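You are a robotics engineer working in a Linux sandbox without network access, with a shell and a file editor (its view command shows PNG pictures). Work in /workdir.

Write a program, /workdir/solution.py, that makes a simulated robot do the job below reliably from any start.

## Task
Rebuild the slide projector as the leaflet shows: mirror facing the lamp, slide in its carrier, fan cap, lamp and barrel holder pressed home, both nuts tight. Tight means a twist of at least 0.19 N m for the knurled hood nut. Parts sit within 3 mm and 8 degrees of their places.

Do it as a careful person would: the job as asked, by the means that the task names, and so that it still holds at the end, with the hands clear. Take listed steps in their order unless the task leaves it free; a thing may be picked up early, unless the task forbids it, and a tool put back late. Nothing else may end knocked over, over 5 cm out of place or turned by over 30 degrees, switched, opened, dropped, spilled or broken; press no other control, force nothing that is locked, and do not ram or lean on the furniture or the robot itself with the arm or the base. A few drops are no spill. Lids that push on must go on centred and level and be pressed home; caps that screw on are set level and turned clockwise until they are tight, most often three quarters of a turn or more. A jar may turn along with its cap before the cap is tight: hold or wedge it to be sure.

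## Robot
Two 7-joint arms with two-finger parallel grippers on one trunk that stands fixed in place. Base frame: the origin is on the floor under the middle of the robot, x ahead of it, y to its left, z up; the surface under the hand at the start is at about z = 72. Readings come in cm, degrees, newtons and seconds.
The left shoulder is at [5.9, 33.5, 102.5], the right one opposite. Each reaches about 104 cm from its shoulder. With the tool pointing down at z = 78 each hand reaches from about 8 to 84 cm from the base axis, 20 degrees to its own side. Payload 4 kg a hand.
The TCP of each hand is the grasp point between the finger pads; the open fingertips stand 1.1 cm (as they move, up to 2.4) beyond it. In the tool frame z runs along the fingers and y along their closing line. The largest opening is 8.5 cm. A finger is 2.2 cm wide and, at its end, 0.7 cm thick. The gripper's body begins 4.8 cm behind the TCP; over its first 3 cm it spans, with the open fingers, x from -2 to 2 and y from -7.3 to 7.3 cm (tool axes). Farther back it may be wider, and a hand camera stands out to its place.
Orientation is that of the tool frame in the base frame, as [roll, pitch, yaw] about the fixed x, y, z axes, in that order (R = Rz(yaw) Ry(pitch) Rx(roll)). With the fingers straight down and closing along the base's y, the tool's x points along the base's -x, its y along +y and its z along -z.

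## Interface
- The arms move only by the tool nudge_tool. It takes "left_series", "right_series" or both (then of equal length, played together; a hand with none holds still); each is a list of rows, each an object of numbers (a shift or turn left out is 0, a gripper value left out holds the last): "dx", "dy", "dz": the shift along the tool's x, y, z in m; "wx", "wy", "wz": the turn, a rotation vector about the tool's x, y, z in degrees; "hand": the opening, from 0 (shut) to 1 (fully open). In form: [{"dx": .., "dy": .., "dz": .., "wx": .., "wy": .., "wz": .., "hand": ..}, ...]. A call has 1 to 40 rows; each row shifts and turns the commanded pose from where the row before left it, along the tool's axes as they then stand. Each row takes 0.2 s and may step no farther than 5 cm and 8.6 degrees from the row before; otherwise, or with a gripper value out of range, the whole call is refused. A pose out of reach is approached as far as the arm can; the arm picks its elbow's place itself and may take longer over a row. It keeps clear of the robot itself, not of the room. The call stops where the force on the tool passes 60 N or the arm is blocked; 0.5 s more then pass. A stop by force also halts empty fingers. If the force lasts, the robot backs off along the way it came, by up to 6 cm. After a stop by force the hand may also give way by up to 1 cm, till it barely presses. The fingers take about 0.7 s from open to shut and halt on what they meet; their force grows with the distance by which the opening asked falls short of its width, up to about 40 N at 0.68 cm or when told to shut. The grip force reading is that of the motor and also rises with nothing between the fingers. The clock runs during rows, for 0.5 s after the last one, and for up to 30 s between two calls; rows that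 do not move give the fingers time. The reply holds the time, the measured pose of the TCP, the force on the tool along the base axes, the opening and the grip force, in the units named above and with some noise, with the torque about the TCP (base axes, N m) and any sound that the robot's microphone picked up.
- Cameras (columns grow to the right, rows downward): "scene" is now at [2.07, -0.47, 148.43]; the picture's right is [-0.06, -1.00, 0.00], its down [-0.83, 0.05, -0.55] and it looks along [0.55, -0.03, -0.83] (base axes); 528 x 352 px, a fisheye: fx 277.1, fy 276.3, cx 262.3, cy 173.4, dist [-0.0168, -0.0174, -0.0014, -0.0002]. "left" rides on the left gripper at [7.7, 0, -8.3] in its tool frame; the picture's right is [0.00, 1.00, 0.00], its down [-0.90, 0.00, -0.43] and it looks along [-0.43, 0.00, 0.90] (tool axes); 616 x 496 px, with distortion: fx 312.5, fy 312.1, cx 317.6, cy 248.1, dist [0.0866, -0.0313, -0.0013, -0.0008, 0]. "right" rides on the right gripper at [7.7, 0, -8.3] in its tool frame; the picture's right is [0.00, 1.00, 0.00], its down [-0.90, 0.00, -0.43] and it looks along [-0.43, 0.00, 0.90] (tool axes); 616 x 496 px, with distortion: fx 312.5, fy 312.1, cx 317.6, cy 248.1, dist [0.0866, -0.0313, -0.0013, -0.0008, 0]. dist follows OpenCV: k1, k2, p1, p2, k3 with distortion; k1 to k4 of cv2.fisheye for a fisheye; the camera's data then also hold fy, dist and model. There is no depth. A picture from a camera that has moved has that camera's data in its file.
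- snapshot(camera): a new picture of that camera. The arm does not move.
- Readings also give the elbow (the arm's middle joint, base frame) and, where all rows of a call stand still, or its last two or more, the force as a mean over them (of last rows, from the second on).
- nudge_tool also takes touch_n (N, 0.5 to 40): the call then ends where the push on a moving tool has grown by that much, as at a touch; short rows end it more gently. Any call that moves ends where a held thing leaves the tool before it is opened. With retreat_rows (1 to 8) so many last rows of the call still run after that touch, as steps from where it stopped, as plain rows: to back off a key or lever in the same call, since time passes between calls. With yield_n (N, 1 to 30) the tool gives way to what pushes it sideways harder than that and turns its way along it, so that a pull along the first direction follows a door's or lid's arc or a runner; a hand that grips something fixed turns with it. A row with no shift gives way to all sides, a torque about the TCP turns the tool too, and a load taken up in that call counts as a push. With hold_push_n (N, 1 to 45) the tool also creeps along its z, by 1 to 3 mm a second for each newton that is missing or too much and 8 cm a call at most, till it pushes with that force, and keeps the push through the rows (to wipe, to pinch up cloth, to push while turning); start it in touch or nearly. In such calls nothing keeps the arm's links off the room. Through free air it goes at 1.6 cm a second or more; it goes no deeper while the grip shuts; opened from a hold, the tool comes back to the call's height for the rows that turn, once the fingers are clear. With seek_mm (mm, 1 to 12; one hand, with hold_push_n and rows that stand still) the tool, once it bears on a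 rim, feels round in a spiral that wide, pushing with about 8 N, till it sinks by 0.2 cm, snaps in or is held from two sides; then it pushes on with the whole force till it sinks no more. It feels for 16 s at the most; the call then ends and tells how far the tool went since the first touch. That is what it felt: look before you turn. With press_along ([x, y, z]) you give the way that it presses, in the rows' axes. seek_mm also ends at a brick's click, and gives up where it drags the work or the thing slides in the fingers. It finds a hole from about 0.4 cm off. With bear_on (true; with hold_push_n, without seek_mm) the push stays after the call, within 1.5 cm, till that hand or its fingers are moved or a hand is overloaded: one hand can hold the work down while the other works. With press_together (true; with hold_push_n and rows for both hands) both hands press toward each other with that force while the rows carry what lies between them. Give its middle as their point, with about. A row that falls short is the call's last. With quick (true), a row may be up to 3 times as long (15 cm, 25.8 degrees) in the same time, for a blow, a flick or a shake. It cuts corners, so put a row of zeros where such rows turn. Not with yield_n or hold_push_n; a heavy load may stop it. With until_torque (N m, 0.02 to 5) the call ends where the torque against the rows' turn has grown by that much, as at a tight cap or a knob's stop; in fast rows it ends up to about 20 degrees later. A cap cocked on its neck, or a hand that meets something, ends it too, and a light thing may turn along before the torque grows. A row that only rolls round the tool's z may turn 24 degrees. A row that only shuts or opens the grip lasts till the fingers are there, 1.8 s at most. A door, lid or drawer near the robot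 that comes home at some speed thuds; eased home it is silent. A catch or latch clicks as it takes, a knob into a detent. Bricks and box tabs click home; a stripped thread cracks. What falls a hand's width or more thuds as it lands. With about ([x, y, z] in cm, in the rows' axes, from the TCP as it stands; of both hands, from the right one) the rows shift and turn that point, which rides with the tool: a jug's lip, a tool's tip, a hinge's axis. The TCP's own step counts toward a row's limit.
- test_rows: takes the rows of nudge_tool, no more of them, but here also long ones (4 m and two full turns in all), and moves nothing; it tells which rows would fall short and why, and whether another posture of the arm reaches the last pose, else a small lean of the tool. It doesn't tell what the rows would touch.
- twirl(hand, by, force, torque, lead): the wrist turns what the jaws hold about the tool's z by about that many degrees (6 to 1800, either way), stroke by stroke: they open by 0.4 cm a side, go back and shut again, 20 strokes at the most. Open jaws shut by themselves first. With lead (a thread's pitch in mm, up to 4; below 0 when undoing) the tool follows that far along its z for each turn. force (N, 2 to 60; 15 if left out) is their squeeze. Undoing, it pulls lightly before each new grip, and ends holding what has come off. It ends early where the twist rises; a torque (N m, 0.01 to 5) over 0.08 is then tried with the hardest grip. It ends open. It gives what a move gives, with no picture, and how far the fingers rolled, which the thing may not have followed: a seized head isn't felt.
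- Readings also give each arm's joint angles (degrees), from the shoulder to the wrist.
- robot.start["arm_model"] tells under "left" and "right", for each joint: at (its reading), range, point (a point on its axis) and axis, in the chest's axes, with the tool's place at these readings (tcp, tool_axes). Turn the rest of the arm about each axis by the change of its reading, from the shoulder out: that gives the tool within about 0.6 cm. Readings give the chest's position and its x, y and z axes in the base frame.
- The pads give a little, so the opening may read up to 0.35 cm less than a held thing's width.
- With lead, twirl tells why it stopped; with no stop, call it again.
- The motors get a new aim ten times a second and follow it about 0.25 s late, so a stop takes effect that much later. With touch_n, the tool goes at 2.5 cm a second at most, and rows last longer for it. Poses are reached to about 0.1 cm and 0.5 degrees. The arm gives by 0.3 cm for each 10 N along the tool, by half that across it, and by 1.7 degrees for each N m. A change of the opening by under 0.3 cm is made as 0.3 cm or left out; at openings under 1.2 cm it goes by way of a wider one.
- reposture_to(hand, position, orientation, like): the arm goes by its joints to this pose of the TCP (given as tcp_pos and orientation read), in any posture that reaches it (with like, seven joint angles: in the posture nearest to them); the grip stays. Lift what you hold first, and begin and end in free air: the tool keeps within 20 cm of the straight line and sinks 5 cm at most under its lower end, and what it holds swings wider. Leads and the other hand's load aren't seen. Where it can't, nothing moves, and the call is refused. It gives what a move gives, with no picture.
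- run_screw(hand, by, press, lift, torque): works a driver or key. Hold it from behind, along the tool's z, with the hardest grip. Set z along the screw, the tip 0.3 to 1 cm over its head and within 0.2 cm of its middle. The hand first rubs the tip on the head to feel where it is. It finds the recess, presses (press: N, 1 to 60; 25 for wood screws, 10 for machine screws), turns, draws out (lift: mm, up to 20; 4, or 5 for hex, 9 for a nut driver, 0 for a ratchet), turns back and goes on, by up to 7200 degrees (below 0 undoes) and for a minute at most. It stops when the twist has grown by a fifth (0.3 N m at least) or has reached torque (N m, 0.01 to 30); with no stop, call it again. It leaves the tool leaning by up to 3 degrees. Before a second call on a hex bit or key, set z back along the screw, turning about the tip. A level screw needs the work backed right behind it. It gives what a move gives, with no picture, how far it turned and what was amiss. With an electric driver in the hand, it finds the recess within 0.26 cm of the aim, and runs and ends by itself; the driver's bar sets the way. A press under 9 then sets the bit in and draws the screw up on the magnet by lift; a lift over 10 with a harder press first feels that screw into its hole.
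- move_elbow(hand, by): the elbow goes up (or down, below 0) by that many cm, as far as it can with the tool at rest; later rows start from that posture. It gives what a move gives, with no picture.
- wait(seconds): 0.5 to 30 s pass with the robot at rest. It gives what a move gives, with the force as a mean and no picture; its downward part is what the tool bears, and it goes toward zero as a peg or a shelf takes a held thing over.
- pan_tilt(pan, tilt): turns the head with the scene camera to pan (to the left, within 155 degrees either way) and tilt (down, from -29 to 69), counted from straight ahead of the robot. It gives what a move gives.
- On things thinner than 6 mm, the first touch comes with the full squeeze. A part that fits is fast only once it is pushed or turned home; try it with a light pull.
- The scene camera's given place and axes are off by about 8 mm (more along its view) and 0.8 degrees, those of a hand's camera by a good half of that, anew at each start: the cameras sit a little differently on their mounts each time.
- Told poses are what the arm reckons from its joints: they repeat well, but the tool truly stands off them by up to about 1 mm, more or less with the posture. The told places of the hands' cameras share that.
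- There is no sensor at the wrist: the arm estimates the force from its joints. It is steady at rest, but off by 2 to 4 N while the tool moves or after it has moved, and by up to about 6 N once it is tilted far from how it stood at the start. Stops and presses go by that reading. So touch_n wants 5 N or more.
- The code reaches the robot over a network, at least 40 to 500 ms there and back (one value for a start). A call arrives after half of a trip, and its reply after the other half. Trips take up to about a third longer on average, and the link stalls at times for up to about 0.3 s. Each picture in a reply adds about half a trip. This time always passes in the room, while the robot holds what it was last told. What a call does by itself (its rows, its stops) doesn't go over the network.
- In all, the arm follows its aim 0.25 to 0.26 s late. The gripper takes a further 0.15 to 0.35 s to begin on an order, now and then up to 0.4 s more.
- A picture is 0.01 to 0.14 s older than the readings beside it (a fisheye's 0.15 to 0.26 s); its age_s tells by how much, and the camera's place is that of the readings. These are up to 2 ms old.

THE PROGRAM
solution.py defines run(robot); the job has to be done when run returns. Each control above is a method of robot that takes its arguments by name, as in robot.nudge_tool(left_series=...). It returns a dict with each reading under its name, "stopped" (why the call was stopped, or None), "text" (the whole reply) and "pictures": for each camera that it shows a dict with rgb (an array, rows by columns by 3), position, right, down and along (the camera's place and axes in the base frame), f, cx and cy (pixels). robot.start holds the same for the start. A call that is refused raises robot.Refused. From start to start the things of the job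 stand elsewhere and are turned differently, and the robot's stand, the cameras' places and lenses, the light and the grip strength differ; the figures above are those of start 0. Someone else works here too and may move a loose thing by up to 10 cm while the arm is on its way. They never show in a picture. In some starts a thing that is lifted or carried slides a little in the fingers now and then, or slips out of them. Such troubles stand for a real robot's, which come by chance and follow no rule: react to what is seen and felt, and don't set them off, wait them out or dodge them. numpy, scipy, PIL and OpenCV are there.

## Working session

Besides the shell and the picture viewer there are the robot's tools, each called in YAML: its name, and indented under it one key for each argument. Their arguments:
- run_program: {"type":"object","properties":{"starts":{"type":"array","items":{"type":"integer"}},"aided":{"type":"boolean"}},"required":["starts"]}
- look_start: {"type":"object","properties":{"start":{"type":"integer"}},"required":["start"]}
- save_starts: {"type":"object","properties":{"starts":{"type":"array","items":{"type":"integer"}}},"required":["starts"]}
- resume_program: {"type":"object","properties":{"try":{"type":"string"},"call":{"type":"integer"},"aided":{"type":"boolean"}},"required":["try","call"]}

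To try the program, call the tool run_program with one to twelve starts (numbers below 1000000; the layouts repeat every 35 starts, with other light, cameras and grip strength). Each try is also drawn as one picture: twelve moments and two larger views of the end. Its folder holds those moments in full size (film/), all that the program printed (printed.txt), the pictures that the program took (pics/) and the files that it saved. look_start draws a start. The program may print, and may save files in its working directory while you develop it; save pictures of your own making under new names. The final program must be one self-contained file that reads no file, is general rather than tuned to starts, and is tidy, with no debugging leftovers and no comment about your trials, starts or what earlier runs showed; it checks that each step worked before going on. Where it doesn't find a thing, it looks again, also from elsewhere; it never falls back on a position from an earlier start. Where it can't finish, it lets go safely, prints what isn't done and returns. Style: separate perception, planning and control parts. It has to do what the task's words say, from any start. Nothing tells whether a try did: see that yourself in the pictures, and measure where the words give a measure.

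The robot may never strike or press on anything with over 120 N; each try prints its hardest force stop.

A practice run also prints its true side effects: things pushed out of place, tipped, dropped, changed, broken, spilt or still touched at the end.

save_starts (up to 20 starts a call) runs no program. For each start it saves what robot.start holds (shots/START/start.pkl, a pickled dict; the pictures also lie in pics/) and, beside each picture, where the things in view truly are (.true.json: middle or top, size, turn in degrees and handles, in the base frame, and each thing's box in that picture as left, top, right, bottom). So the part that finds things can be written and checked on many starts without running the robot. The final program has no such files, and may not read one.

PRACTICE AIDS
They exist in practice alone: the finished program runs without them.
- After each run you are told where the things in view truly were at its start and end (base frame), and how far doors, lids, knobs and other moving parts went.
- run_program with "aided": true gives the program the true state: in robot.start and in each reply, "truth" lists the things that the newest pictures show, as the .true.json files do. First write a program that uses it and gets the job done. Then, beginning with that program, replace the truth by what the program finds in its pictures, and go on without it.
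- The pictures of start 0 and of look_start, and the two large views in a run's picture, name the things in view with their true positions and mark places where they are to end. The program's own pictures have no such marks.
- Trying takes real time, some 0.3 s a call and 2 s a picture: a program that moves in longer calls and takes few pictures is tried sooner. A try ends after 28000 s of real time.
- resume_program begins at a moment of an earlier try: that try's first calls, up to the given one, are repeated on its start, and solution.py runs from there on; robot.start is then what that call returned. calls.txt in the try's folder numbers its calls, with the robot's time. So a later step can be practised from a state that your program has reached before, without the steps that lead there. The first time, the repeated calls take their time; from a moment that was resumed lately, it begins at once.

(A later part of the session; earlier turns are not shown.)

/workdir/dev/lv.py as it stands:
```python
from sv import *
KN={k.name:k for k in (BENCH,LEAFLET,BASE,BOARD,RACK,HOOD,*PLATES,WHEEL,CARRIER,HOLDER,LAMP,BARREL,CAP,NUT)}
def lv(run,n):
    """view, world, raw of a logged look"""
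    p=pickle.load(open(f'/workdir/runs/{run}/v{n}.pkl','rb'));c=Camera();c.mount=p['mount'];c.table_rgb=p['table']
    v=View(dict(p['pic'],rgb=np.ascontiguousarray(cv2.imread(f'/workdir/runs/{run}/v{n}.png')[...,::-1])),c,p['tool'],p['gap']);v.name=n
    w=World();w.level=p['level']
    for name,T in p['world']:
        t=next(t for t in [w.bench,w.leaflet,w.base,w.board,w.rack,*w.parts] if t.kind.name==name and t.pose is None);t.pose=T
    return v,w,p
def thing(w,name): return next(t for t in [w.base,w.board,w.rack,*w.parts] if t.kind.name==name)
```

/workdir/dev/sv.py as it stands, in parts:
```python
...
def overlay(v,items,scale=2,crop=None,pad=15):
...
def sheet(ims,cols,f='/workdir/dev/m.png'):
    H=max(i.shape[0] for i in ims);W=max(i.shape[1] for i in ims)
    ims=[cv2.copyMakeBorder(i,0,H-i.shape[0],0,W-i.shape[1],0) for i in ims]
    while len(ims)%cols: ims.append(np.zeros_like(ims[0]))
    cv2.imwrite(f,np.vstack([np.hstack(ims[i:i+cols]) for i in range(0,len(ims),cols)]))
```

run_program:
  starts: [7,12,31,4,10,16,21,28]

```text
start 7: the program ran to its end; ended at 1378 s after 759 calls; force stops 0; side effects: none; picture: runs/038_start7/film.png
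truly, at the start (base frame, cm): lamp mirror middle [54.9, 38.2, 75.7], turned -101.0 degrees; brass-framed lens middle [53.1, 29.0, 75.7], turned -101.0 degrees; green heat filter middle [55.5, 41.2, 75.7], turned -101.0 degrees; steel-framed lens middle [53.7, 32.1, 75.7], turned -101.0 degrees; fan wheel middle [57.3, -31.1, 73.2], turned -65.0 degrees; slide carrier middle [72.4, 12.9, 74.3], turned 127.0 degrees; colour slide middle [54.3, 35.1, 75.7], turned -101.0 degrees; lens barrel middle [65.8, -4.9, 74.2], turned -82.0 degrees; lamp hood middle [73.0, 39.2, 76.9], turned 5.0 degrees; fan cap middle [65.7, 1.0, 72.6], turned 103.0 degrees; projector lamp middle [71.4, -6.7, 73.2], turned 86.0 degrees; barrel holder middle [55.9, -16.8, 73.7], turned 25.0 degrees; knurled hood nut middle [66.2, -17.1, 73.7], turned -61.0 degrees; lens rack middle [54.3, 35.1, 73.3], turned -101.0 degrees; lock lever middle [49.0, 52.3, 74.1], turned -90.0 degrees; post cap middle [54.5, 51.5, 73.6], turned -90.0 degrees
truly, at the end (base frame, cm): lamp mirror middle [54.9, 38.2, 75.7], turned -101.0 degrees; brass-framed lens middle [53.1, 29.0, 75.7], turned -101.0 degrees; green heat filter middle [55.5, 41.2, 75.7], turned -101.0 degrees; steel-framed lens middle [53.7, 32.1, 75.7], turned -101.0 degrees; fan wheel middle [54.5, 16.8, 77.4], turned -90.0 degrees; slide carrier middle [72.4, 12.9, 74.3], turned 127.0 degrees; colour slide middle [54.3, 35.1, 75.7], turned -101.0 degrees; lens barrel middle [65.0, -5.0, 74.2], turned -84.0 degrees; lamp hood middle [73.0, 39.2, 76.9], turned 5.0 degrees; fan cap middle [54.5, 16.8, 79.3], turned -167.0 degrees; barrel holder middle [55.9, -16.8, 73.7], turned 25.0 degrees; glass globe middle [51.2, -51.0, 78.8], turned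 -90.0 degrees; lock lever middle [49.0, 52.3, 74.1], turned -90.0 degrees; globe gasket middle [51.2, -41.2, 74.2], turned -90.0 degrees; lock bolt middle [49.0, 62.4, 74.8], turned -90.0 degrees; post cap middle [54.5, 51.5, 73.6], turned -90.0 degrees
Setback: the fan cap is not in the fingers.
Setback: the lamp is not in the fingers.
Setback: the lamp is not to be found.
Setback: the lamp is not to be found.
Setback: the lamp is not to be found.
Setback: the lamp is not to be found.
Setback: the lamp is not to be found.
Setback: the lamp is not to be found.
Setback: the lamp is not to be found.
Setback: the lamp is not to be found.
Setback: the lamp is not to be found.
Not done: lamp, mirror, brass-framed lens, green heat filter, steel-framed lens, hood, hood nut, hood nut, slide carrier, slide, lens barrel, barrel holder.

start 12: the program ran to its end; ended at 2016 s after 823 calls; force stops 0; side effects: none; picture: runs/038_start12/film.png
truly, at the start (base frame, cm): lamp mirror middle [54.7, 32.9, 75.7], turned -104.0 degrees; brass-framed lens middle [52.5, 23.9, 75.7], turned -104.0 degrees; green heat filter middle [55.5, 35.9, 75.7], turned -104.0 degrees; steel-framed lens middle [53.3, 26.9, 75.7], turned -104.0 degrees; fan wheel middle [35.2, -15.1, 73.2], turned -12.0 degrees; slide carrier middle [68.6, -11.3, 74.3], turned 99.0 degrees; colour slide middle [54.0, 29.9, 75.7], turned -104.0 degrees; lens barrel middle [52.6, -35.6, 74.2], turned 4.0 degrees; lamp hood middle [74.3, 30.7, 76.9], turned -143.0 degrees; fan cap middle [66.3, 8.9, 72.6], turned -73.0 degrees; projector lamp middle [44.5, -34.4, 73.2], turned -92.0 degrees; barrel holder middle [71.9, -1.5, 72.7], turned 143.0 degrees; knurled hood nut middle [61.6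, -21.6, 73.7], turned 118.0 degrees; knurled hood nut middle [72.5, -37.3, 72.7], turned 14.0 degrees; projector base middle [54.3, 1.8, 77.9], turned -90.0 degrees; projector parts board middle [61.0, -24.2, 73.4], turned -90.0 degrees
truly, at the end (base frame, cm): slide carrier middle [54.5, -5.0, 77.3], turned 90.0 degrees; colour slide middle [54.5, -5.0, 78.5], turned -90.0 degrees; lens barrel middle [54.5, -9.9, 78.5], turned -90.0 degrees; lamp hood middle [54.5, 5.9, 79.9], turned -90.0 degrees; barrel holder middle [54.5, -9.4, 78.6], turned -90.0 degrees; knurled hood nut middle [57.9, 12.8, 83.6], turned 32.0 degrees; knurled hood nut middle [51.1, 12.8, 83.6], turned 61.0 degrees; glass globe middle [51.2, -56.0, 78.8], turned -90.0 degrees; lock lever middle [49.0, 47.4, 74.1], turned -90.0 degrees; lock bolt middle [49.0, 57.4, 74.8], turned -90.0 degrees; globe gasket middle [51.2, -46.2, 74.2], turned -90.0 degrees; lock parts board middle [54.5, 52.5, 72.9], turned -90.0 degrees; wire guard middle [61.0, -51.0, 79.7], turned -90.0 degrees; lens rack middle [54.0, 29.9, 73.3], turned -104.0 degrees; light base middle [56.8, -71.0, 75.9], turned -90.0 degrees; lock plate middle [52.8, 75.0, 76.1], turned -90.0 degrees
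Setback: the lamp is not in the fingers.
Setback: the mirror is not in the fingers.
Setback: the steel-framed lens is not in the fingers.
Setback: there is no clear way.
Setback: the lens barrel is not in the fingers.
Setback: the barrel holder slipped from the fingers.
The projector is rebuilt.

start 31: the program ran to its end; ended at 2179 s after 948 calls; force stops 0; side effects: none; picture: runs/038_start31/film.png
truly, at the start (base frame, cm): lamp mirror middle [61.0, 31.6, 75.7], turned -124.0 degrees; brass-framed lens middle [55.9, 23.8, 75.7], turned -124.0 degrees; green heat filter middle [62.8, 34.2, 75.7], turned -124.0 degrees; steel-framed lens middle [57.6, 26.4, 75.7], turned -124.0 degrees; fan wheel middle [46.9, -5.4, 73.2], turned 23.0 degrees; slide carrier middle [71.9, -37.0, 74.3], turned -131.0 degrees; colour slide middle [59.3, 29.0, 75.7], turned -124.0 degrees; lens barrel middle [71.2, 9.5, 74.2], turned -1.0 degrees; lamp hood middle [74.6, 22.5, 76.9], turned -91.0 degrees; fan cap middle [47.3, -15.9, 72.6], turned -57.0 degrees; projector lamp middle [50.8, -34.7, 73.2], turned -67.0 degrees; barrel holder middle [76.5, -11.3, 73.3], turned 134.0 degrees; knurled hood nut middle [58.1, -34.3, 72.7], turned 104.0 degrees; knurled hood nut middle [86.6, -29.1, 72.7], turned 143.0 degrees; lens rack middle [59.3, 29.0, 73.3], turned -124.0 degrees; lock lever middle [54.0, 47.4, 74.1], turned -90.0 degrees
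truly, at the end (base frame, cm): slide carrier middle [59.5, -5.0, 77.3], turned -90.0 degrees; lens barrel middle [59.4, -9.8, 78.5], turned -90.0 degrees; lamp hood middle [59.4, 6.0, 79.9], turned -90.0 degrees; barrel holder middle [59.5, -9.4, 78.6], turned -90.0 degrees; knurled hood nut middle [62.9, 12.8, 83.6], turned 89.0 degrees; knurled hood nut middle [56.1, 12.8, 83.6], turned -51.0 degrees; glass globe middle [56.2, -56.0, 78.8], turned -90.0 degrees; lock lever middle [54.0, 47.4, 74.1], turned -90.0 degrees; lock bolt middle [54.0, 57.4, 74.8], turned -90.0 degrees; globe gasket middle [56.2, -46.2, 74.2], turned -90.0 degrees; post cap middle [59.5, 46.5, 73.6], turned -90.0 degrees; lock parts board middle [59.5, 52.5, 72.9], turned -90.0 degrees; wire guard middle [66.0, -51.0, 79.7], turned -90.0 degrees; light base middle [61.8, -71.0, 75.9], turned -90.0 degrees; lens rack middle [59.3, 29.0, 73.3], turned -124.0 degrees; lock plate middle [57.8, 75.0, 76.1], turned -90.0 degrees
Setback: the lamp is not in the fingers.
Setback: the hood nut is not in the fingers.
Setback: the slide carrier is not in the fingers.
Setback: the slide is not in the fingers.
Setback: there is no clear way.
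The projector is rebuilt.

start 4: the program ran to its end; ended at 1590 s after 846 calls; force stops 0; side effects: none; picture: runs/038_start4/film.png
truly, at the start (base frame, cm): lamp mirror middle [51.2, 38.2, 75.7], turned -120.0 degrees; brass-framed lens middle [46.5, 30.2, 75.7], turned -120.0 degrees; green heat filter middle [52.8, 40.9, 75.7], turned -120.0 degrees; steel-framed lens middle [48.1, 32.8, 75.7], turned -120.0 degrees; fan wheel middle [66.1, -31.0, 73.2], turned 24.0 degrees; slide carrier middle [59.6, -31.2, 74.3], turned 152.0 degrees; colour slide middle [49.7, 35.5, 75.7], turned -120.0 degrees; lens barrel middle [74.4, 6.9, 74.2], turned -50.0 degrees; lamp hood middle [74.3, 30.3, 76.9], turned 106.0 degrees; fan cap middle [78.8, -4.9, 72.6], turned -159.0 degrees; projector lamp middle [69.5, -4.5, 73.2], turned 85.0 degrees; barrel holder middle [77.8, -17.5, 73.7], turned 27.0 degrees; knurled hood nut middle [56.1, -25.1, 73.7], turned 97.0 degrees; knurled hood nut middle [58.0, -12.6, 73.7], turned -86.0 degrees; lens rack middle [49.7, 35.5, 73.3], turned -120.0 degrees; lock lever middle [54.0, 52.3, 74.1], turned -90.0 degrees
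truly, at the end (base frame, cm): lamp mirror middle [42.0, 9.7, 74.5], turned -95.0 degrees; brass-framed lens middle [46.6, 30.2, 75.7], turned -120.0 degrees; green heat filter middle [52.8, 40.9, 75.7], turned -120.0 degrees; steel-framed lens middle [48.1, 32.9, 75.7], turned -120.0 degrees; fan wheel middle [59.5, 16.8, 77.4], turned 0.0 degrees; slide carrier middle [59.6, -31.2, 74.3], turned 152.0 degrees; colour slide middle [49.7, 35.5, 75.7], turned -120.0 degrees; lens barrel middle [74.4, 6.9, 74.2], turned -50.0 degrees; lamp hood middle [74.3, 30.3, 76.9], turned 106.0 degrees; projector lamp middle [59.6, 10.2, 78.6], turned -90.0 degrees; barrel holder middle [77.8, -17.5, 73.7], turned 27.0 degrees; knurled hood nut middle [56.1, -25.1, 73.7], turned 97.0 degrees; knurled hood nut middle [58.0, -12.6, 73.7], turned -86.0 degrees; glass globe middle [56.2, -51.0, 78.8], turned -90.0 degrees; lock lever middle [54.0, 52.3, 74.1], turned -90.0 degrees; lens rack middle [49.7, 35.5, 73.3], turned -120.0 degrees
Setback: the fan wheel is not in the fingers.
Setback: the mirror is not in the fingers.
Setback: the mirror is no longer where it was.
Setback: the mirror is not to be found.
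Setback: the mirror is not to be found.
Setback: the mirror is not to be found.
Setback: the mirror is no longer where it was.
Setback: the mirror is not to be found.
Setback: the mirror is no longer where it was.
Setback: the mirror is not to be found.
Setback: the mirror is not to be found.
Not done: mirror, brass-framed lens, green heat filter, steel-framed lens, hood, hood nut, hood nut, slide carrier, slide, lens barrel, barrel holder.

start 10: the program ran to its end; ended at 2347 s after 899 calls; force stops 0; side effects: none; picture: runs/038_start10/film.png
truly, at the start (base frame, cm): lamp mirror middle [53.3, 35.9, 75.7], turned -82.0 degrees; brass-framed lens middle [54.6, 26.7, 75.7], turned -82.0 degrees; green heat filter middle [52.8, 38.9, 75.7], turned -82.0 degrees; steel-framed lens middle [54.2, 29.7, 75.7], turned -82.0 degrees; fan wheel middle [86.9, -28.6, 73.2], turned -68.0 degrees; slide carrier middle [47.0, 10.1, 74.3], turned -77.0 degrees; colour slide middle [53.7, 32.8, 75.7], turned -82.0 degrees; lens barrel middle [71.2, 1.0, 74.2], turned -36.0 degrees; lamp hood middle [71.5, 30.5, 76.9], turned -81.0 degrees; fan cap middle [69.0, 15.3, 72.6], turned 180.0 degrees; projector lamp middle [76.3, -10.1, 73.2], turned -93.0 degrees; barrel holder middle [70.4, -34.3, 73.5], turned -44.0 degrees; knurled hood nut middle [42.1, 0.4, 72.7], turned -118.0 degrees; knurled hood nut middle [56.2, -23.7, 73.7], turned -15.0 degrees; projector base middle [59.3, 1.7, 77.9], turned -90.0 degrees; lock lever middle [54.0, 47.3, 74.1], turned -90.0 degrees
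truly, at the end (base frame, cm): slide carrier middle [59.5, -5.0, 77.3], turned 90.0 degrees; colour slide middle [59.6, -5.0, 78.5], turned -90.0 degrees; lens barrel middle [59.5, -9.9, 78.5], turned -90.0 degrees; lamp hood middle [59.5, 5.9, 79.9], turned -90.0 degrees; barrel holder middle [59.5, -9.4, 78.6], turned -90.0 degrees; glass globe middle [56.2, -56.0, 78.8], turned -90.0 degrees; lock lever middle [54.0, 47.3, 74.1], turned -90.0 degrees; lock bolt middle [54.0, 57.4, 74.8], turned -90.0 degrees; globe gasket middle [56.2, -46.2, 74.2], turned -90.0 degrees; lock parts board middle [59.5, 52.5, 72.9], turned -90.0 degrees; lens rack middle [53.7, 32.8, 73.3], turned -82.0 degrees; wire guard middle [66.0, -51.0, 79.7], turned -90.0 degrees; light base middle [61.8, -71.0, 75.9], turned -90.0 degrees; lock plate middle [57.8, 75.0, 76.1], turned -90.0 degrees
Setback: the fan wheel is not in the fingers.
Setback: the fan cap is not in the fingers.
Setback: the brass-framed lens is not in the fingers.
Setback: the slide is not in the fingers.
Setback: the lens barrel is not in the fingers.
Setback: the barrel holder is not in the fingers.
The projector is rebuilt.

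start 16: the program ran to its end; ended at 3713 s after 1701 calls; force stops 0; side effects: none; picture: runs/038_start16/film.png
truly, at the start (base frame, cm): lamp mirror middle [46.2, 15.7, 75.7], turned -107.0 degrees; brass-framed lens middle [43.5, 6.8, 75.7], turned -107.0 degrees; green heat filter middle [47.1, 18.6, 75.7], turned -107.0 degrees; steel-framed lens middle [44.4, 9.7, 75.7], turned -107.0 degrees; fan wheel middle [41.2, -20.2, 73.2], turned -102.0 degrees; slide carrier middle [69.9, -20.3, 74.3], turned -106.0 degrees; colour slide middle [45.3, 12.7, 75.7], turned -107.0 degrees; lens barrel middle [62.3, -34.7, 75.2], turned 9.0 degrees; lamp hood middle [73.9, 18.4, 76.9], turned -13.0 degrees; fan cap middle [63.7, -24.6, 72.6], turned 10.0 degrees; projector lamp middle [77.8, -47.7, 73.2], turned -146.0 degrees; barrel holder middle [53.0, -45.4, 73.7], turned 85.0 degrees; knurled hood nut middle [68.1, -15.6, 72.7], turned 12.0 degrees; knurled hood nut middle [42.9, -34.5, 72.7], turned 161.0 degrees; lens rack middle [45.3, 12.7, 73.3], turned -107.0 degrees; lock lever middle [49.0, 32.4, 74.1], turned -90.0 degrees
truly, at the end (base frame, cm): lens barrel middle [53.6, -24.9, 78.5], turned -92.0 degrees; lamp hood middle [54.2, -9.1, 79.9], turned -92.0 degrees; barrel holder middle [53.6, -24.5, 78.6], turned 88.0 degrees; knurled hood nut middle [57.8, -2.4, 83.6], turned 30.0 degrees; knurled hood nut middle [51.0, -2.2, 83.6], turned 147.0 degrees; lock bolt middle [49.0, 42.4, 74.8], turned -90.0 degrees; globe gasket middle [51.2, -61.2, 74.2], turned -90.0 degrees; lock plate middle [52.8, 60.0, 76.1], turned -90.0 degrees; glass globe middle [51.2, -71.0, 78.8], turned -90.0 degrees; lock lever middle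 [49.0, 32.4, 74.1], turned -90.0 degrees; lock parts board middle [54.5, 37.5, 72.9], turned -90.0 degrees; wire guard middle [61.0, -66.0, 79.7], turned -90.0 degrees; projector parts board middle [61.0, -39.2, 73.4], turned -90.0 degrees; lock cover middle [67.2, 63.0, 75.9], turned -90.0 degrees; steel lock wheel middle [50.0, 79.0, 74.0], turned -150.0 degrees; red cross-head screwdriver middle [67.8, 40.0, 73.5], turned -90.0 degrees
Setback: the fan wheel is not in the fingers.
Setback: the mirror is not in the fingers.
Setback: the brass-framed lens is not in the fingers.
Setback: the base is no longer where it was.
Setback: the steel-framed lens is not in the fingers.
Setback: the steel-framed lens is not to be found.
Setback: the steel-framed lens is not to be found.
Setback: the steel-framed lens is not to be found.
Setback: the steel-framed lens is not to be found.
Setback: the steel-framed lens is no longer where it was.
Setback: there is no clear way.
Setback: the hood nut is not in the fingers.
Setback: the slide is not in the fingers.
Setback: the lens barrel is not in the fingers.
Setback: the barrel holder is not in the fingers.
Setback: the barrel holder slipped from the fingers.
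The projector is rebuilt.

start 21: the program ran to its end; ended at 2169 s after 995 calls; force stops 0; side effects: none; picture: runs/038_start21/film.png
truly, at the start (base frame, cm): lamp mirror middle [42.2, 34.7, 75.7], turned -87.0 degrees; brass-framed lens middle [42.6, 25.4, 75.7], turned -87.0 degrees; green heat filter middle [42.1, 37.8, 75.7], turned -87.0 degrees; steel-framed lens middle [42.5, 28.5, 75.7], turned -87.0 degrees; fan wheel middle [71.7, 2.1, 73.2], turned 81.0 degrees; slide carrier middle [60.3, -32.1, 74.3], turned -58.0 degrees; colour slide middle [42.3, 31.6, 75.7], turned -87.0 degrees; lens barrel middle [64.4, -15.7, 75.2], turned -179.0 degrees; lamp hood middle [70.3, 28.4, 76.9], turned 98.0 degrees; fan cap middle [37.0, -10.0, 72.6], turned 130.0 degrees; projector lamp middle [53.3, -9.4, 73.2], turned 86.0 degrees; barrel holder middle [46.1, -14.5, 73.3], turned -164.0 degrees; knurled hood nut middle [79.8, -26.2, 72.7], turned -44.0 degrees; knurled hood nut middle [67.0, 8.3, 72.7], turned 141.0 degrees; lens rack middle [42.3, 31.6, 73.3], turned -87.0 degrees; lock lever middle [49.0, 52.3, 74.1], turned -90.0 degrees
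truly, at the end (base frame, cm): slide carrier middle [54.5, 0.0, 77.3], turned -90.0 degrees; colour slide middle [54.5, 0.0, 78.5], turned -90.0 degrees; lens barrel middle [54.5, -4.9, 78.5], turned -90.0 degrees; lamp hood middle [54.5, 11.0, 79.9], turned -90.0 degrees; barrel holder middle [54.5, -4.4, 78.6], turned -90.0 degrees; knurled hood nut middle [51.1, 17.8, 83.6], turned 102.0 degrees; glass globe middle [51.2, -51.0, 78.8], turned -90.0 degrees; lock lever middle [49.0, 52.3, 74.1], turned -90.0 degrees; globe gasket middle [51.2, -41.2, 74.2], turned -90.0 degrees; lock bolt middle [49.0, 62.4, 74.8], turned -90.0 degrees; lens rack middle [42.3, 31.6, 73.3], turned -87.0 degrees; wire guard middle [61.0, -46.0, 79.7], turned -90.0 degrees; lock parts board middle [54.5, 57.5, 72.9], turned -90.0 degrees; light base middle [56.8, -66.0, 75.9], turned -90.0 degrees; light parts board middle [56.2, -66.0, 73.6], turned -90.0 degrees; red cross-head screwdriver middle [67.8, 60.0, 73.5], turned -90.0 degrees
Setback: the fan cap is not in the fingers.
Setback: the fan cap slipped from the fingers.
Setback: there is no clear way.
Setback: the mirror is not in the fingers.
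Setback: the steel-framed lens is not in the fingers.
Setback: the hood nut is not in the fingers.
Setback: the lens barrel is not in the fingers.
Setback: the barrel holder is not in the fingers.
The projector is rebuilt.

start 28: the program ran to its end; ended at 1109 s after 757 calls; force stops 0; side effects: none; picture: runs/038_start28/film.png
truly, at the start (base frame, cm): lamp mirror middle [58.0, 19.5, 75.7], turned -90.0 degrees; brass-framed lens middle [57.9, 10.2, 75.7], turned -90.0 degrees; green heat filter middle [58.0, 22.6, 75.7], turned -90.0 degrees; steel-framed lens middle [57.9, 13.3, 75.7], turned -90.0 degrees; fan wheel middle [71.5, -6.8, 73.2], turned 20.0 degrees; slide carrier middle [42.9, -41.9, 74.3], turned -172.0 degrees; colour slide middle [58.0, 16.4, 75.7], turned -90.0 degrees; lens barrel middle [49.6, -48.7, 74.2], turned -72.0 degrees; lamp hood middle [73.8, 10.3, 76.9], turned -86.0 degrees; fan cap middle [71.5, -19.6, 72.6], turned 28.0 degrees; projector lamp middle [48.3, -18.3, 73.2], turned -88.0 degrees; barrel holder middle [72.7, -43.7, 73.7], turned -152.0 degrees; knurled hood nut middle [50.5, -30.7, 72.7], turned -15.0 degrees; knurled hood nut middle [44.6, -29.6, 72.7], turned -100.0 degrees; projector base middle [59.3, -13.2, 77.9], turned -90.0 degrees; lens rack middle [58.0, 16.4, 73.3], turned -90.0 degrees
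truly, at the end (base frame, cm): lamp mirror middle [58.0, 19.5, 75.7], turned -90.0 degrees; brass-framed lens middle [57.9, 10.2, 75.7], turned -90.0 degrees; green heat filter middle [58.0, 22.6, 75.7], turned -90.0 degrees; steel-framed lens middle [57.9, 13.3, 75.7], turned -90.0 degrees; fan wheel middle [59.5, -3.2, 77.4], turned 6.0 degrees; slide carrier middle [42.9, -41.9, 74.3], turned -172.0 degrees; colour slide middle [58.0, 16.4, 75.7], turned -90.0 degrees; lens barrel middle [49.6, -48.7, 74.2], turned -72.0 degrees; lamp hood middle [73.8, 10.3, 76.9], turned -86.0 degrees; projector lamp middle [55.7, -4.9, 77.3], turned -129.0 degrees; barrel holder middle [72.7, -43.7, 73.7], turned -152.0 degrees; knurled hood nut middle [50.5, -30.7, 72.7], turned -15.0 degrees; knurled hood nut middle [44.6, -29.6, 72.7], turned -100.0 degrees; lock bolt middle [54.0, 42.4, 74.8], turned -90.0 degrees; globe gasket middle [56.2, -61.2, 74.2], turned -90.0 degrees; relock plunger middle [59.5, 43.0, 74.1], turned -90.0 degrees
Setback: the fan cap is not in the fingers.
Setback: the lamp is not in the fingers.
Setback: the lamp is not to be found.
Setback: the lamp is not to be found.
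Setback: the lamp is not to be found.
Setback: the lamp is not to be found.
Setback: the lamp is not to be found.
Setback: the lamp is not to be found.
Setback: the lamp is not to be found.
Setback: the lamp is not to be found.
Setback: the lamp is not to be found.
Not done: lamp, mirror, brass-framed lens, green heat filter, steel-framed lens, hood, hood nut, hood nut, slide carrier, slide, lens barrel, barrel holder.
```

```bash
cd /workdir; show(){ echo "## $1"; grep -v "repost\|nudge_ .*F \[" runs/$1/log.txt | awk "/MISCHIEF drop $2/{f=1} f" | cut -c1-140 | head -$3; }; show 038_start4 mirror 40; show 038_start28 lamp 22; show 038_start7 lamp 22; grep -B30 "base is no longer" runs/038_start16/log.txt | cut -c1-200
```

```text
## 038_start4
[232 470] MISCHIEF drop mirror [-0.3  1.1 15.1]
[234 474] !! SETBACK the mirror is not in the fingers
[234 474]  - clear_hand
[236 477] == mirror real 366
[243 489]   refine [240, 243] sup 0.32 seen 972 col -0.45 ft 1.0 m 0.01 [ 0.01  0.08 -0.03 -0.42  5.71 -1.99]
[243 489]   near sup 0.00 seen 0 col 0.00 ft 1.0 m 0.00 None
[243 489]   leaning mirror sup 0.00 seen 0 col 0.00 ft 1.0 m 0.00
[243 489]  rack mirror sup 0.00 seen 0 col 0.00 ft 1.0 m 0.00
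[243 489]   near sup 0.54 seen 87 col 0.28 ft 1.0 m 0.25 [ 58.22 -31.59  74.39  -0.19   0.34 -11.18]
[243 489]   near sup 0.00 seen 0 col 0.00 ft 1.0 m 0.00 None
[243 489]   near sup 0.00 seen 0 col 0.00 ft 1.0 m 0.00 None
[243 489]   near sup 0.00 seen 0 col 0.00 ft 1.0 m 0.00 None
[243 489]  search mirror sup 0.54 seen 87 col 0.28 ft 1.0 m 0.25 [ 58.22 -31.59  74.39  -0.19   0.34 -11.18]
[243 489]   edges mirror sup 0.25 seen 773 col -0.79 ft 1.0 m 0.00 [  70.72   10.74   74.34   10.72   -0.39 -164.39]
[268 529]  rack mirror sup 0.00 seen 0 col 0.00 ft 1.0 m 0.00
[268 529]  search mirror sup 0.42 seen 707 col 0.57 ft 1.0 m 0.40 [ 58.82 -35.46  74.94  -6.99  -3.16 -89.63]
[277 551]   refine [272, 277] sup 0.25 seen 888 col -0.49 ft 0.9 m 0.00 [ 0.22 -0.04  0.15  4.39 -4.52 -0.63]
[277 551]   near sup 0.27 seen 833 col 0.53 ft 1.0 m 0.26 [ 58.75 -36.6   74.27   2.43  -2.14 -96.21]
[277 551]   leaning mirror sup 0.49 seen 1006 col 0.51 ft 1.0 m 0.46
[277 551]  contrast 0.31 [-1.  0.  0.]
[277 551]  REVERSED
[277 551]   refine [272, 277] sup 0.69 seen 1437 col 0.35 ft 1.0 m 0.57 [ 0.04  0.02 -0.01  0.38 -0.68 -0.12]
[277 551]   near sup 0.70 seen 1406 col 0.35 ft 1.0 m 0.57 [ 59.67 -31.17  72.08  -0.1   -0.5  152.08]
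[277 551]  located mirror [ 59.15 -36.37  75.38  42.76  17.9   91.01] off goal [ -0.36 -49.36  -3.08] 174.7 
[277 551]  plan False ('right', np.float64(12.5), np.float64(5.0), 'lean 43 cam -0.3 hd 118', 'lean 45 cam -0.7 hd -45')
[277 551]  - grasp
[282 567]   refine [282] sup 0.21 seen 797 col 0.09 ft 1.0 m 0.11 [ 0.03 -0.06 -0.01 -0.19 -0.28 -3.87]
[282 567] !! SETBACK the mirror is no longer where it was
[282 567]  - clear_hand
[283 568] == mirror real 439
[293 587]   refine [288, 293] sup 0.35 seen 1040 col -0.11 ft 1.0 m 0.13 [ 0.06 -0.03 -0.23  2.    3.52  1.17]
[293 587]   near sup 0.17 seen 1212 col 0.48 ft 1.0 m 0.16 [ 61.54 -37.45  71.93  55.28 -75.83  55.05]
[293 587]   leaning mirror sup 0.37 seen 604 col 0.26 ft 0.9 m 0.22
[293 587]  rack mirror sup 0.00 seen 0 col 0.00 ft 1.0 m 0.00
[293 587]   near sup 0.18 seen 1248 col 0.49 ft 1.0 m 0.17 [ 61.59 -37.36  72.55  54.11 -69.46  61.77]
[293 587]   near sup 0.00 seen 0 col 0.00 ft 1.0 m 0.00 None
[293 587]   near sup 0.00 seen 0 col 0.00 ft 1.0 m 0.00 None
[293 587]   near sup 0.00 seen 0 col 0.00 ft 0.8 m 0.00 [ 74.03 -24.06  74.43   0.     0.   -60.  ]
[293 587]  search mirror sup 0.18 seen 1248 col 0.49 ft 1.0 m 0.17 [ 61.59 -37.36  72.55  54.11 -69.46  61.77]
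[293 587]   edges mirror sup 0.42 seen 609 col -0.37 ft 1.0 m 0.05 [ 60.2  -30.74  74.26  -0.01  -0.94 148.7 ]
## 038_start28
[178 343] MISCHIEF drop lamp [-6.2  2.2 12.1]
[180 345] !! SETBACK the lamp is not in the fingers
[180 345]  - clear_hand
[182 348] == lamp real 305
[189 362]   refine [186, 189] sup 0.25 seen 731 col -0.72 ft 1.0 m 0.00 [ 0.03 -0.21 -0.06 -5.66 -4.92  1.06]
[189 362]   near sup 0.00 seen 0 col 0.00 ft 1.0 m 0.00 None
[189 362]   leaning lamp sup 0.00 seen 0 col 0.00 ft 1.0 m 0.00
[189 362]   near sup 0.00 seen 0 col 0.00 ft 1.0 m 0.00 None
[189 362]   near sup 0.00 seen 0 col 0.00 ft 1.0 m 0.00 None
[189 362]   near sup 0.55 seen 86 col 0.11 ft 1.0 m 0.20 [ 60.92   7.73  79.61 -98.19   7.03  61.99]
[189 362]   near sup 0.56 seen 51 col 0.14 ft 1.0 m 0.16 [ 59.75  10.68  77.15 -85.51 -37.27  37.25]
[189 362]  search lamp sup 0.55 seen 86 col 0.11 ft 1.0 m 0.20 [ 60.92   7.73  79.61 -98.19   7.03  61.99]
[189 362]   edges lamp sup 0.26 seen 405 col -0.38 ft 0.2 m 0.01 [  54.7    -3.24   73.78 -114.57  -48.93   89.5 ]
[214 402]  search lamp sup 0.00 seen 0 col 0.00 ft 1.0 m 0.00 None
[251 448]  search lamp sup 0.34 seen 426 col 0.25 ft 0.2 m 0.04 [  57.56   -5.67   74.47 -102.26  -36.84   96.06]
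[251 448] !! SETBACK the lamp is not to be found
[251 448]  - clear_hand
[252 452] == lamp real 367
[277 482]  search lamp sup 0.37 seen 332 col 0.17 ft 0.2 m 0.04 [  58.02   -4.31   74.51  123.38    0.56 -130.6 ]
[314 529]  search lamp sup 0.36 seen 508 col 0.26 ft 0.2 m 0.04 [ 57.38  -6.14  74.7  -98.55 -26.77  92.5 ]
[314 529] !! SETBACK the lamp is not to be found
[314 529]  - clear_hand
## 038_start7
[180 427] MISCHIEF drop lamp [ 3.4 -6.9 10.6]
[182 431] !! SETBACK the lamp is not in the fingers
[182 431]  - clear_hand
[184 434] == lamp real 341
[191 447]   refine [188, 191] sup 0.17 seen 735 col -0.84 ft 1.0 m 0.00 [ 0.13 -0.02 -0.07  0.39  2.11  0.22]
[191 447]   near sup 0.00 seen 0 col 0.00 ft 1.0 m 0.00 None
[191 447]   near sup 0.63 seen 5 col -0.21 ft 1.0 m 0.02 [ 65.21 -25.5   75.48 -99.1  -57.47 110.4 ]
[191 447]  search lamp sup 0.63 seen 5 col -0.21 ft 1.0 m 0.02 [ 65.21 -25.5   75.48 -99.1  -57.47 110.4 ]
[191 447]   edges lamp sup 0.40 seen 264 col -0.91 ft 0.2 m 0.00 [ 49.54  -1.48  73.49 -85.29 -35.21 -34.92]
[216 494]  search lamp sup 0.00 seen 0 col 0.00 ft 1.0 m 0.00 None
[253 553]  search lamp sup 0.00 seen 0 col 0.00 ft 1.0 m 0.00 None
[253 553] !! SETBACK the lamp is not to be found
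[253 553]  - clear_hand
[254 558] == lamp real 427
[279 596]  search lamp sup 0.00 seen 0 col 0.00 ft 1.0 m 0.00 None
[316 655]  search lamp sup 0.00 seen 0 col 0.00 ft 1.0 m 0.00 None
[316 655] !! SETBACK the lamp is not to be found
[316 655]  - clear_hand
[317 660] == lamp real 497
[342 698]  search lamp sup 0.00 seen 0 col 0.00 ft 1.0 m 0.00 None
[379 758]  search lamp sup 0.00 seen 0 col 0.00 ft 1.0 m 0.00 None
[379 758] !! SETBACK the lamp is not to be found
[458 951]     r nudge_ 1  d [ 0.    0.   -0.01] miss [-0.02 -0.01  0.    0.1   0.17 -0.03] F [ 1.   0.7 -0.4] gap 0.0 
[459 953]     r nudge_ 2  d [ 2.33 -1.68 -1.61] miss [ 0.07 -0.02  0.03 -0.27 -0.07 -0.1 ] F [-1.1  0.3 -0.4] gap 0.0 
[460 954]     r nudge_ 2 {'touch_n': 12} d [-0.1   0.05 -2.57] miss [-0.03  0.03 -0.04 -0.27 -0.07  0.  ] F [-0.9 -0.9 -0.6] gap 0.0 
[461 957]     r nudge_ 8 {'touch_n': 7} d [ 0.05 -0.05 -1.14] miss [ 0.02 -0.02  0.62 -0.27 -0.07  0.  ] F [-0.8  0.8  0.4] gap 0.0 the force on the tool changed by as much as was asked; the c
[462 960]     r nudge_ 16 {'hold_push_n': 7} d [ 3.03 -2.59 -1.12] miss None F [-2.8 -0.2  8.4] gap 0.0  right_mean force=[-1.93, -0.15, 5.68]
[463 962]     r nudge_ 4  d [0.04 0.1  5.46] miss [ 0.04  0.1  -0.54  0.09 -0.05  0.1 ] F [ 0.1 -0.1 -1.7] gap 0.0 
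[463 962] == brass-framed lens real 738
[464 964]     r nudge_ 1  d [ 0.02  0.01 -0.02] miss [ 0.02  0.01 -0.02 -0.09  0.05  0.  ] F [ 0.   0.  -1.5] gap 8.47 
[465 966]     r nudge_ 5  d [-0.21 -0.2   1.19] miss [ 0.01 -0.02 -0.02  0.16  0.32 -0.07] F [-0.3  0.3 -0.9] gap 8.47 
[468 970]     r repost 0  d [ 0.13  2.31 -0.24] miss [-0.03  0.01  0.01 -0.2  -0.1   0.12] F [-0.3  0.9 -1.9] gap 8.47 
[470 971]   refine [467, 470] sup 0.22 seen 1131 col -0.49 ft 1.0 m 0.00 [ 0.22  0.07  0.3  -1.09 -1.4   2.71]
[470 971]   near sup 0.29 seen 1017 col 0.21 ft 0.9 m 0.18 [  54.7   -18.55   77.25   -2.59    2.73 -134.39]
[470 971]   leaning brass-framed lens sup 0.84 seen 1164 col 0.57 ft 1.0 m 0.85
[470 971]  located brass-framed lens [  54.6   -18.93   77.03  -45.97  -26.37 -113.02] off goal [ 0.1  -6.23 -1.48] 53.0 
[470 971]  plan True ('right', np.float64(6.0), np.float64(5.0), 'lean 14 cam +0.2 hd -120', 'lean 30 cam -0.5 hd -90')
[470 971]  - grasp
[471 990]     r repost 0  d [-1.6   2.36 -0.14] miss [ 0.02 -0.02 -0.02 -0.13 -0.05 -0.04] F [-1.  -0.7 -0.8] gap 8.47 
[473 991]   refine [473] sup 0.90 seen 656 col 0.57 ft 1.0 m 0.88 [ 0.02 -0.    0.01  0.37 -0.15  0.03]
[474 992]     r nudge_ 1  d [0. 0. 0.] miss [ 0.02 -0.   -0.01 -0.13 -0.05 -0.04] F [-1.  -0.5 -0.8] gap 6.2 
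[475 995]     r nudge_ 4 {'touch_n': 12} d [-0.01 -0.01 -4.76] miss [ 0.    0.01  0.   -0.1   0.21 -0.04] F [-0.8  1.1 -0.6] gap 6.2 
[476 996]     r nudge_ 5 {'touch_n': 7} d [ 0.01 -0.01 -1.21] miss [ 0.01 -0.   -0.01 -0.1   0.21 -0.04] F [-0.2  1.3 -0.1] gap 6.2 
[477 998]     r nudge_ 1  d [-0.01  0.02  0.03] miss [ 0.    0.02  0.02 -0.01  0.16 -0.04] F [-0.7  1.2 -0.2] gap 4.99 
[478 1001]     r nudge_ 4 {'touch_n': 14} d [ 0.04 -0.05  5.48] miss [ 0.04 -0.03  0.   -0.01  0.16 -0.04] F [-0.7 -0.3 -2.8] gap 4.99 
[480 1002]   hand v480 sup 0.85 seen 959 col 0.00 ft 1.0 m 0.40 [ 0.02 -0.01  0.01 -0.01  0.05 -0.  ] 
[480 1002]  - insert
[481 1004]     r nudge_ 3  d [-0.05 -0.01  8.46] miss [-0.05 -0.01  0.1   0.    0.    0.  ] F [-1.7  1.7 -2.3] gap 4.99 
[482 1008]     r repost 0  d [-1.29  3.99 -0.11] miss [ 0.02  0.02 -0.01 -0.22  0.14 -0.1 ] F [-0.4 -0.2  1.4] gap 4.99 
[483 1009]     r nudge_ 1  d [-0.01 -0.08 -4.  ] miss [ 0.01 -0.06 -0.01  0.08 -0.2   0.  ] F [0.3 1.5 1.7] gap 4.99 
[485 1010]   hand v485 sup 0.82 seen 966 col 0.00 ft 1.0 m 0.39 [ 0.02  0.    0.01 -0.03 -0.13  0.08] 
[485 1010]   base sup 0.30 seen 2558 col 0.00 ft 1.0 m 0.15 [-0.04 -0.11 -0.01 -0.    0.    0.  ]
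[485 1010] !! SETBACK the base is no longer where it was
```

```bash
cd /workdir/dev; cat > t31.py <<'E'
from lv import *
ims=[]
for n in (186,189):
    v,w,p=lv('038_start28',n);t=thing(w,'lamp');ims.append(overlay(v,[(t.kind.shape,t.pose)],scale=1))
for n in (188,191):
    v,w,p=lv('038_start7',n);t=thing(w,'lamp');ims.append(overlay(v,[(t.kind.shape,t.pose)],scale=1))
sheet(ims,2)
E
python3 t31.py
```

```text
(no output)
```

View /workdir/dev/m.png

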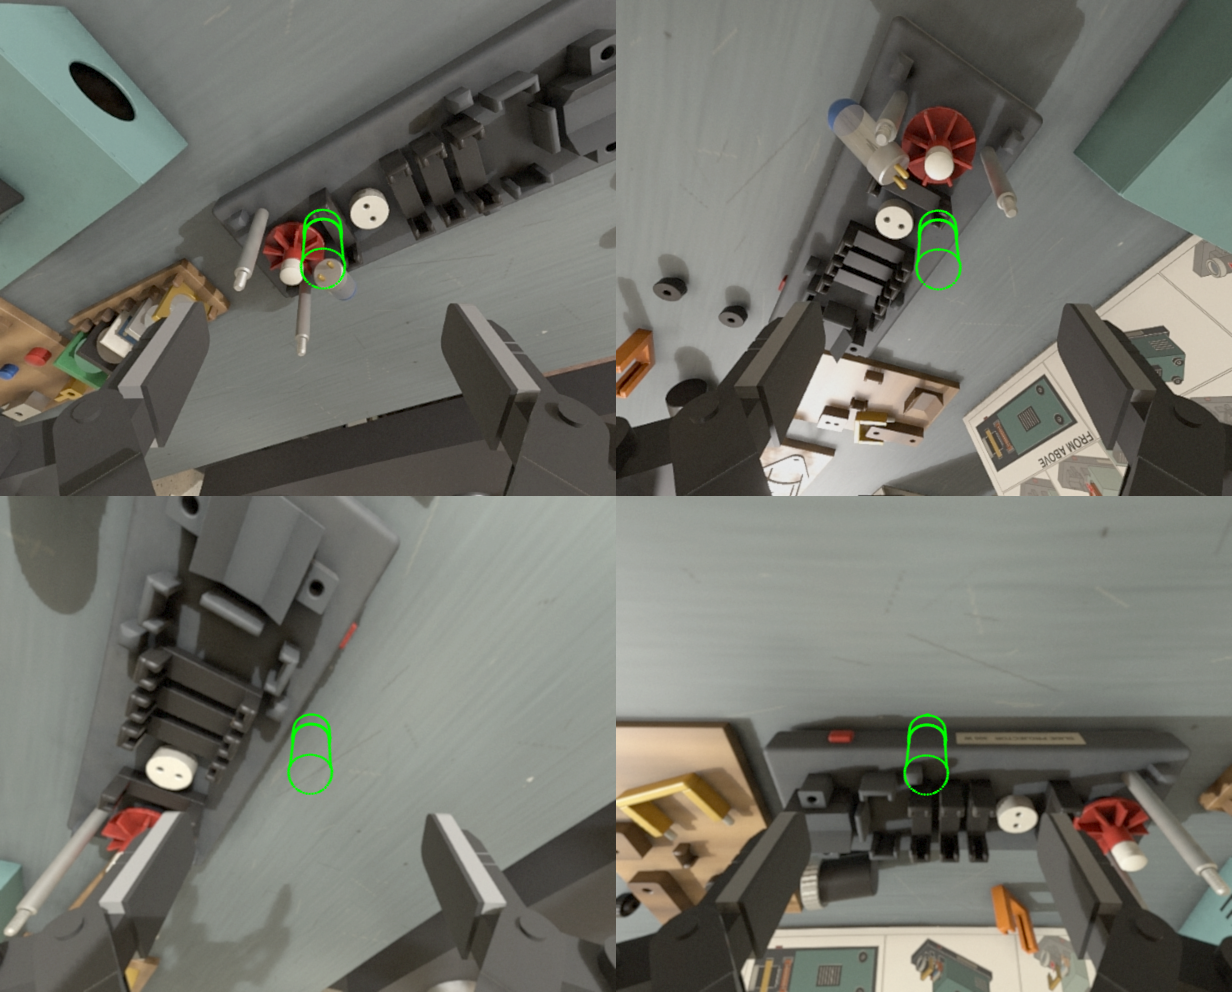

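```bash
cd /workdir && ls && ls src dev | head -100 && cat dev/build.sh && wc -l src/*.py && awk 'length>120{print FILENAME": "FNR}' src/*.py
```

```text
dev
pics
runs
shots
solution.py
src
start0
dev:
ba0.py
base.pkl
base2.pkl
base3.pkl
build.sh
cam.py
core.py
core_023.py
core_027.py
cs.pkl
cs.py
cs2.py
dbg.py
dimfit.py
drops.py
e.py
e1.py
e2.py
e3.py
e4.py
e5.py
ed.py
fitbase.py
fitbase3.py
fitboard.py
fitfing.py
fitparts.py
fitparts2.py
fitparts3.py
fp.py
gt.pkl
gt.py
ins.py
lg.sh
lib0.py
ls.py
lv.py
m.png
m1.png
mc.pkl
mc.py
mc2.pkl
mc2.py
mc3.py
mont.py
nb.py
o1.txt
o2.txt
ortho.py
r.png
rackM.pkl
resume.txt
seats.pkl
slides.pkl
slips.py
src_021
src_022
src_023
src_024
src_026
src_027
src_028
src_029
src_035
st.sh
sups.py
sv.py
t.py
t1.py
t10.py
t11.py
t12.py
t13.py
t14.py
t15.py
t16.py
t17.py
t18.py
t19.py
t2.py
t20.py
t21.py
t22.py
t23.py
t24.py
t25.py
t26.py
t27.py
t28.py
t29.py
t3.py
t30.py
t31.py
t4.py
t5.py
t6.py
t7.py
t8.py
t9.py
#!/bin/bash
# build.sh [extra files] -> solution.py ; always also dev/core.py (importable)
cd /workdir; cat src/*.py > dev/core.py; cat dev/core.py "$@" > solution.py
    23 src/00_head.py
   211 src/10_geometry.py
   258 src/20_shapes.py
   248 src/30_edges.py
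   127 src/35_colours.py
   317 src/40_search.py
    54 src/45_world.py
    83 src/50_kinematics.py
   131 src/55_ways.py
   246 src/60_grasps.py
   107 src/70_arm.py
   166 src/75_rig.py
   236 src/80_hands.py
   121 src/90_job.py
  2328 total
```

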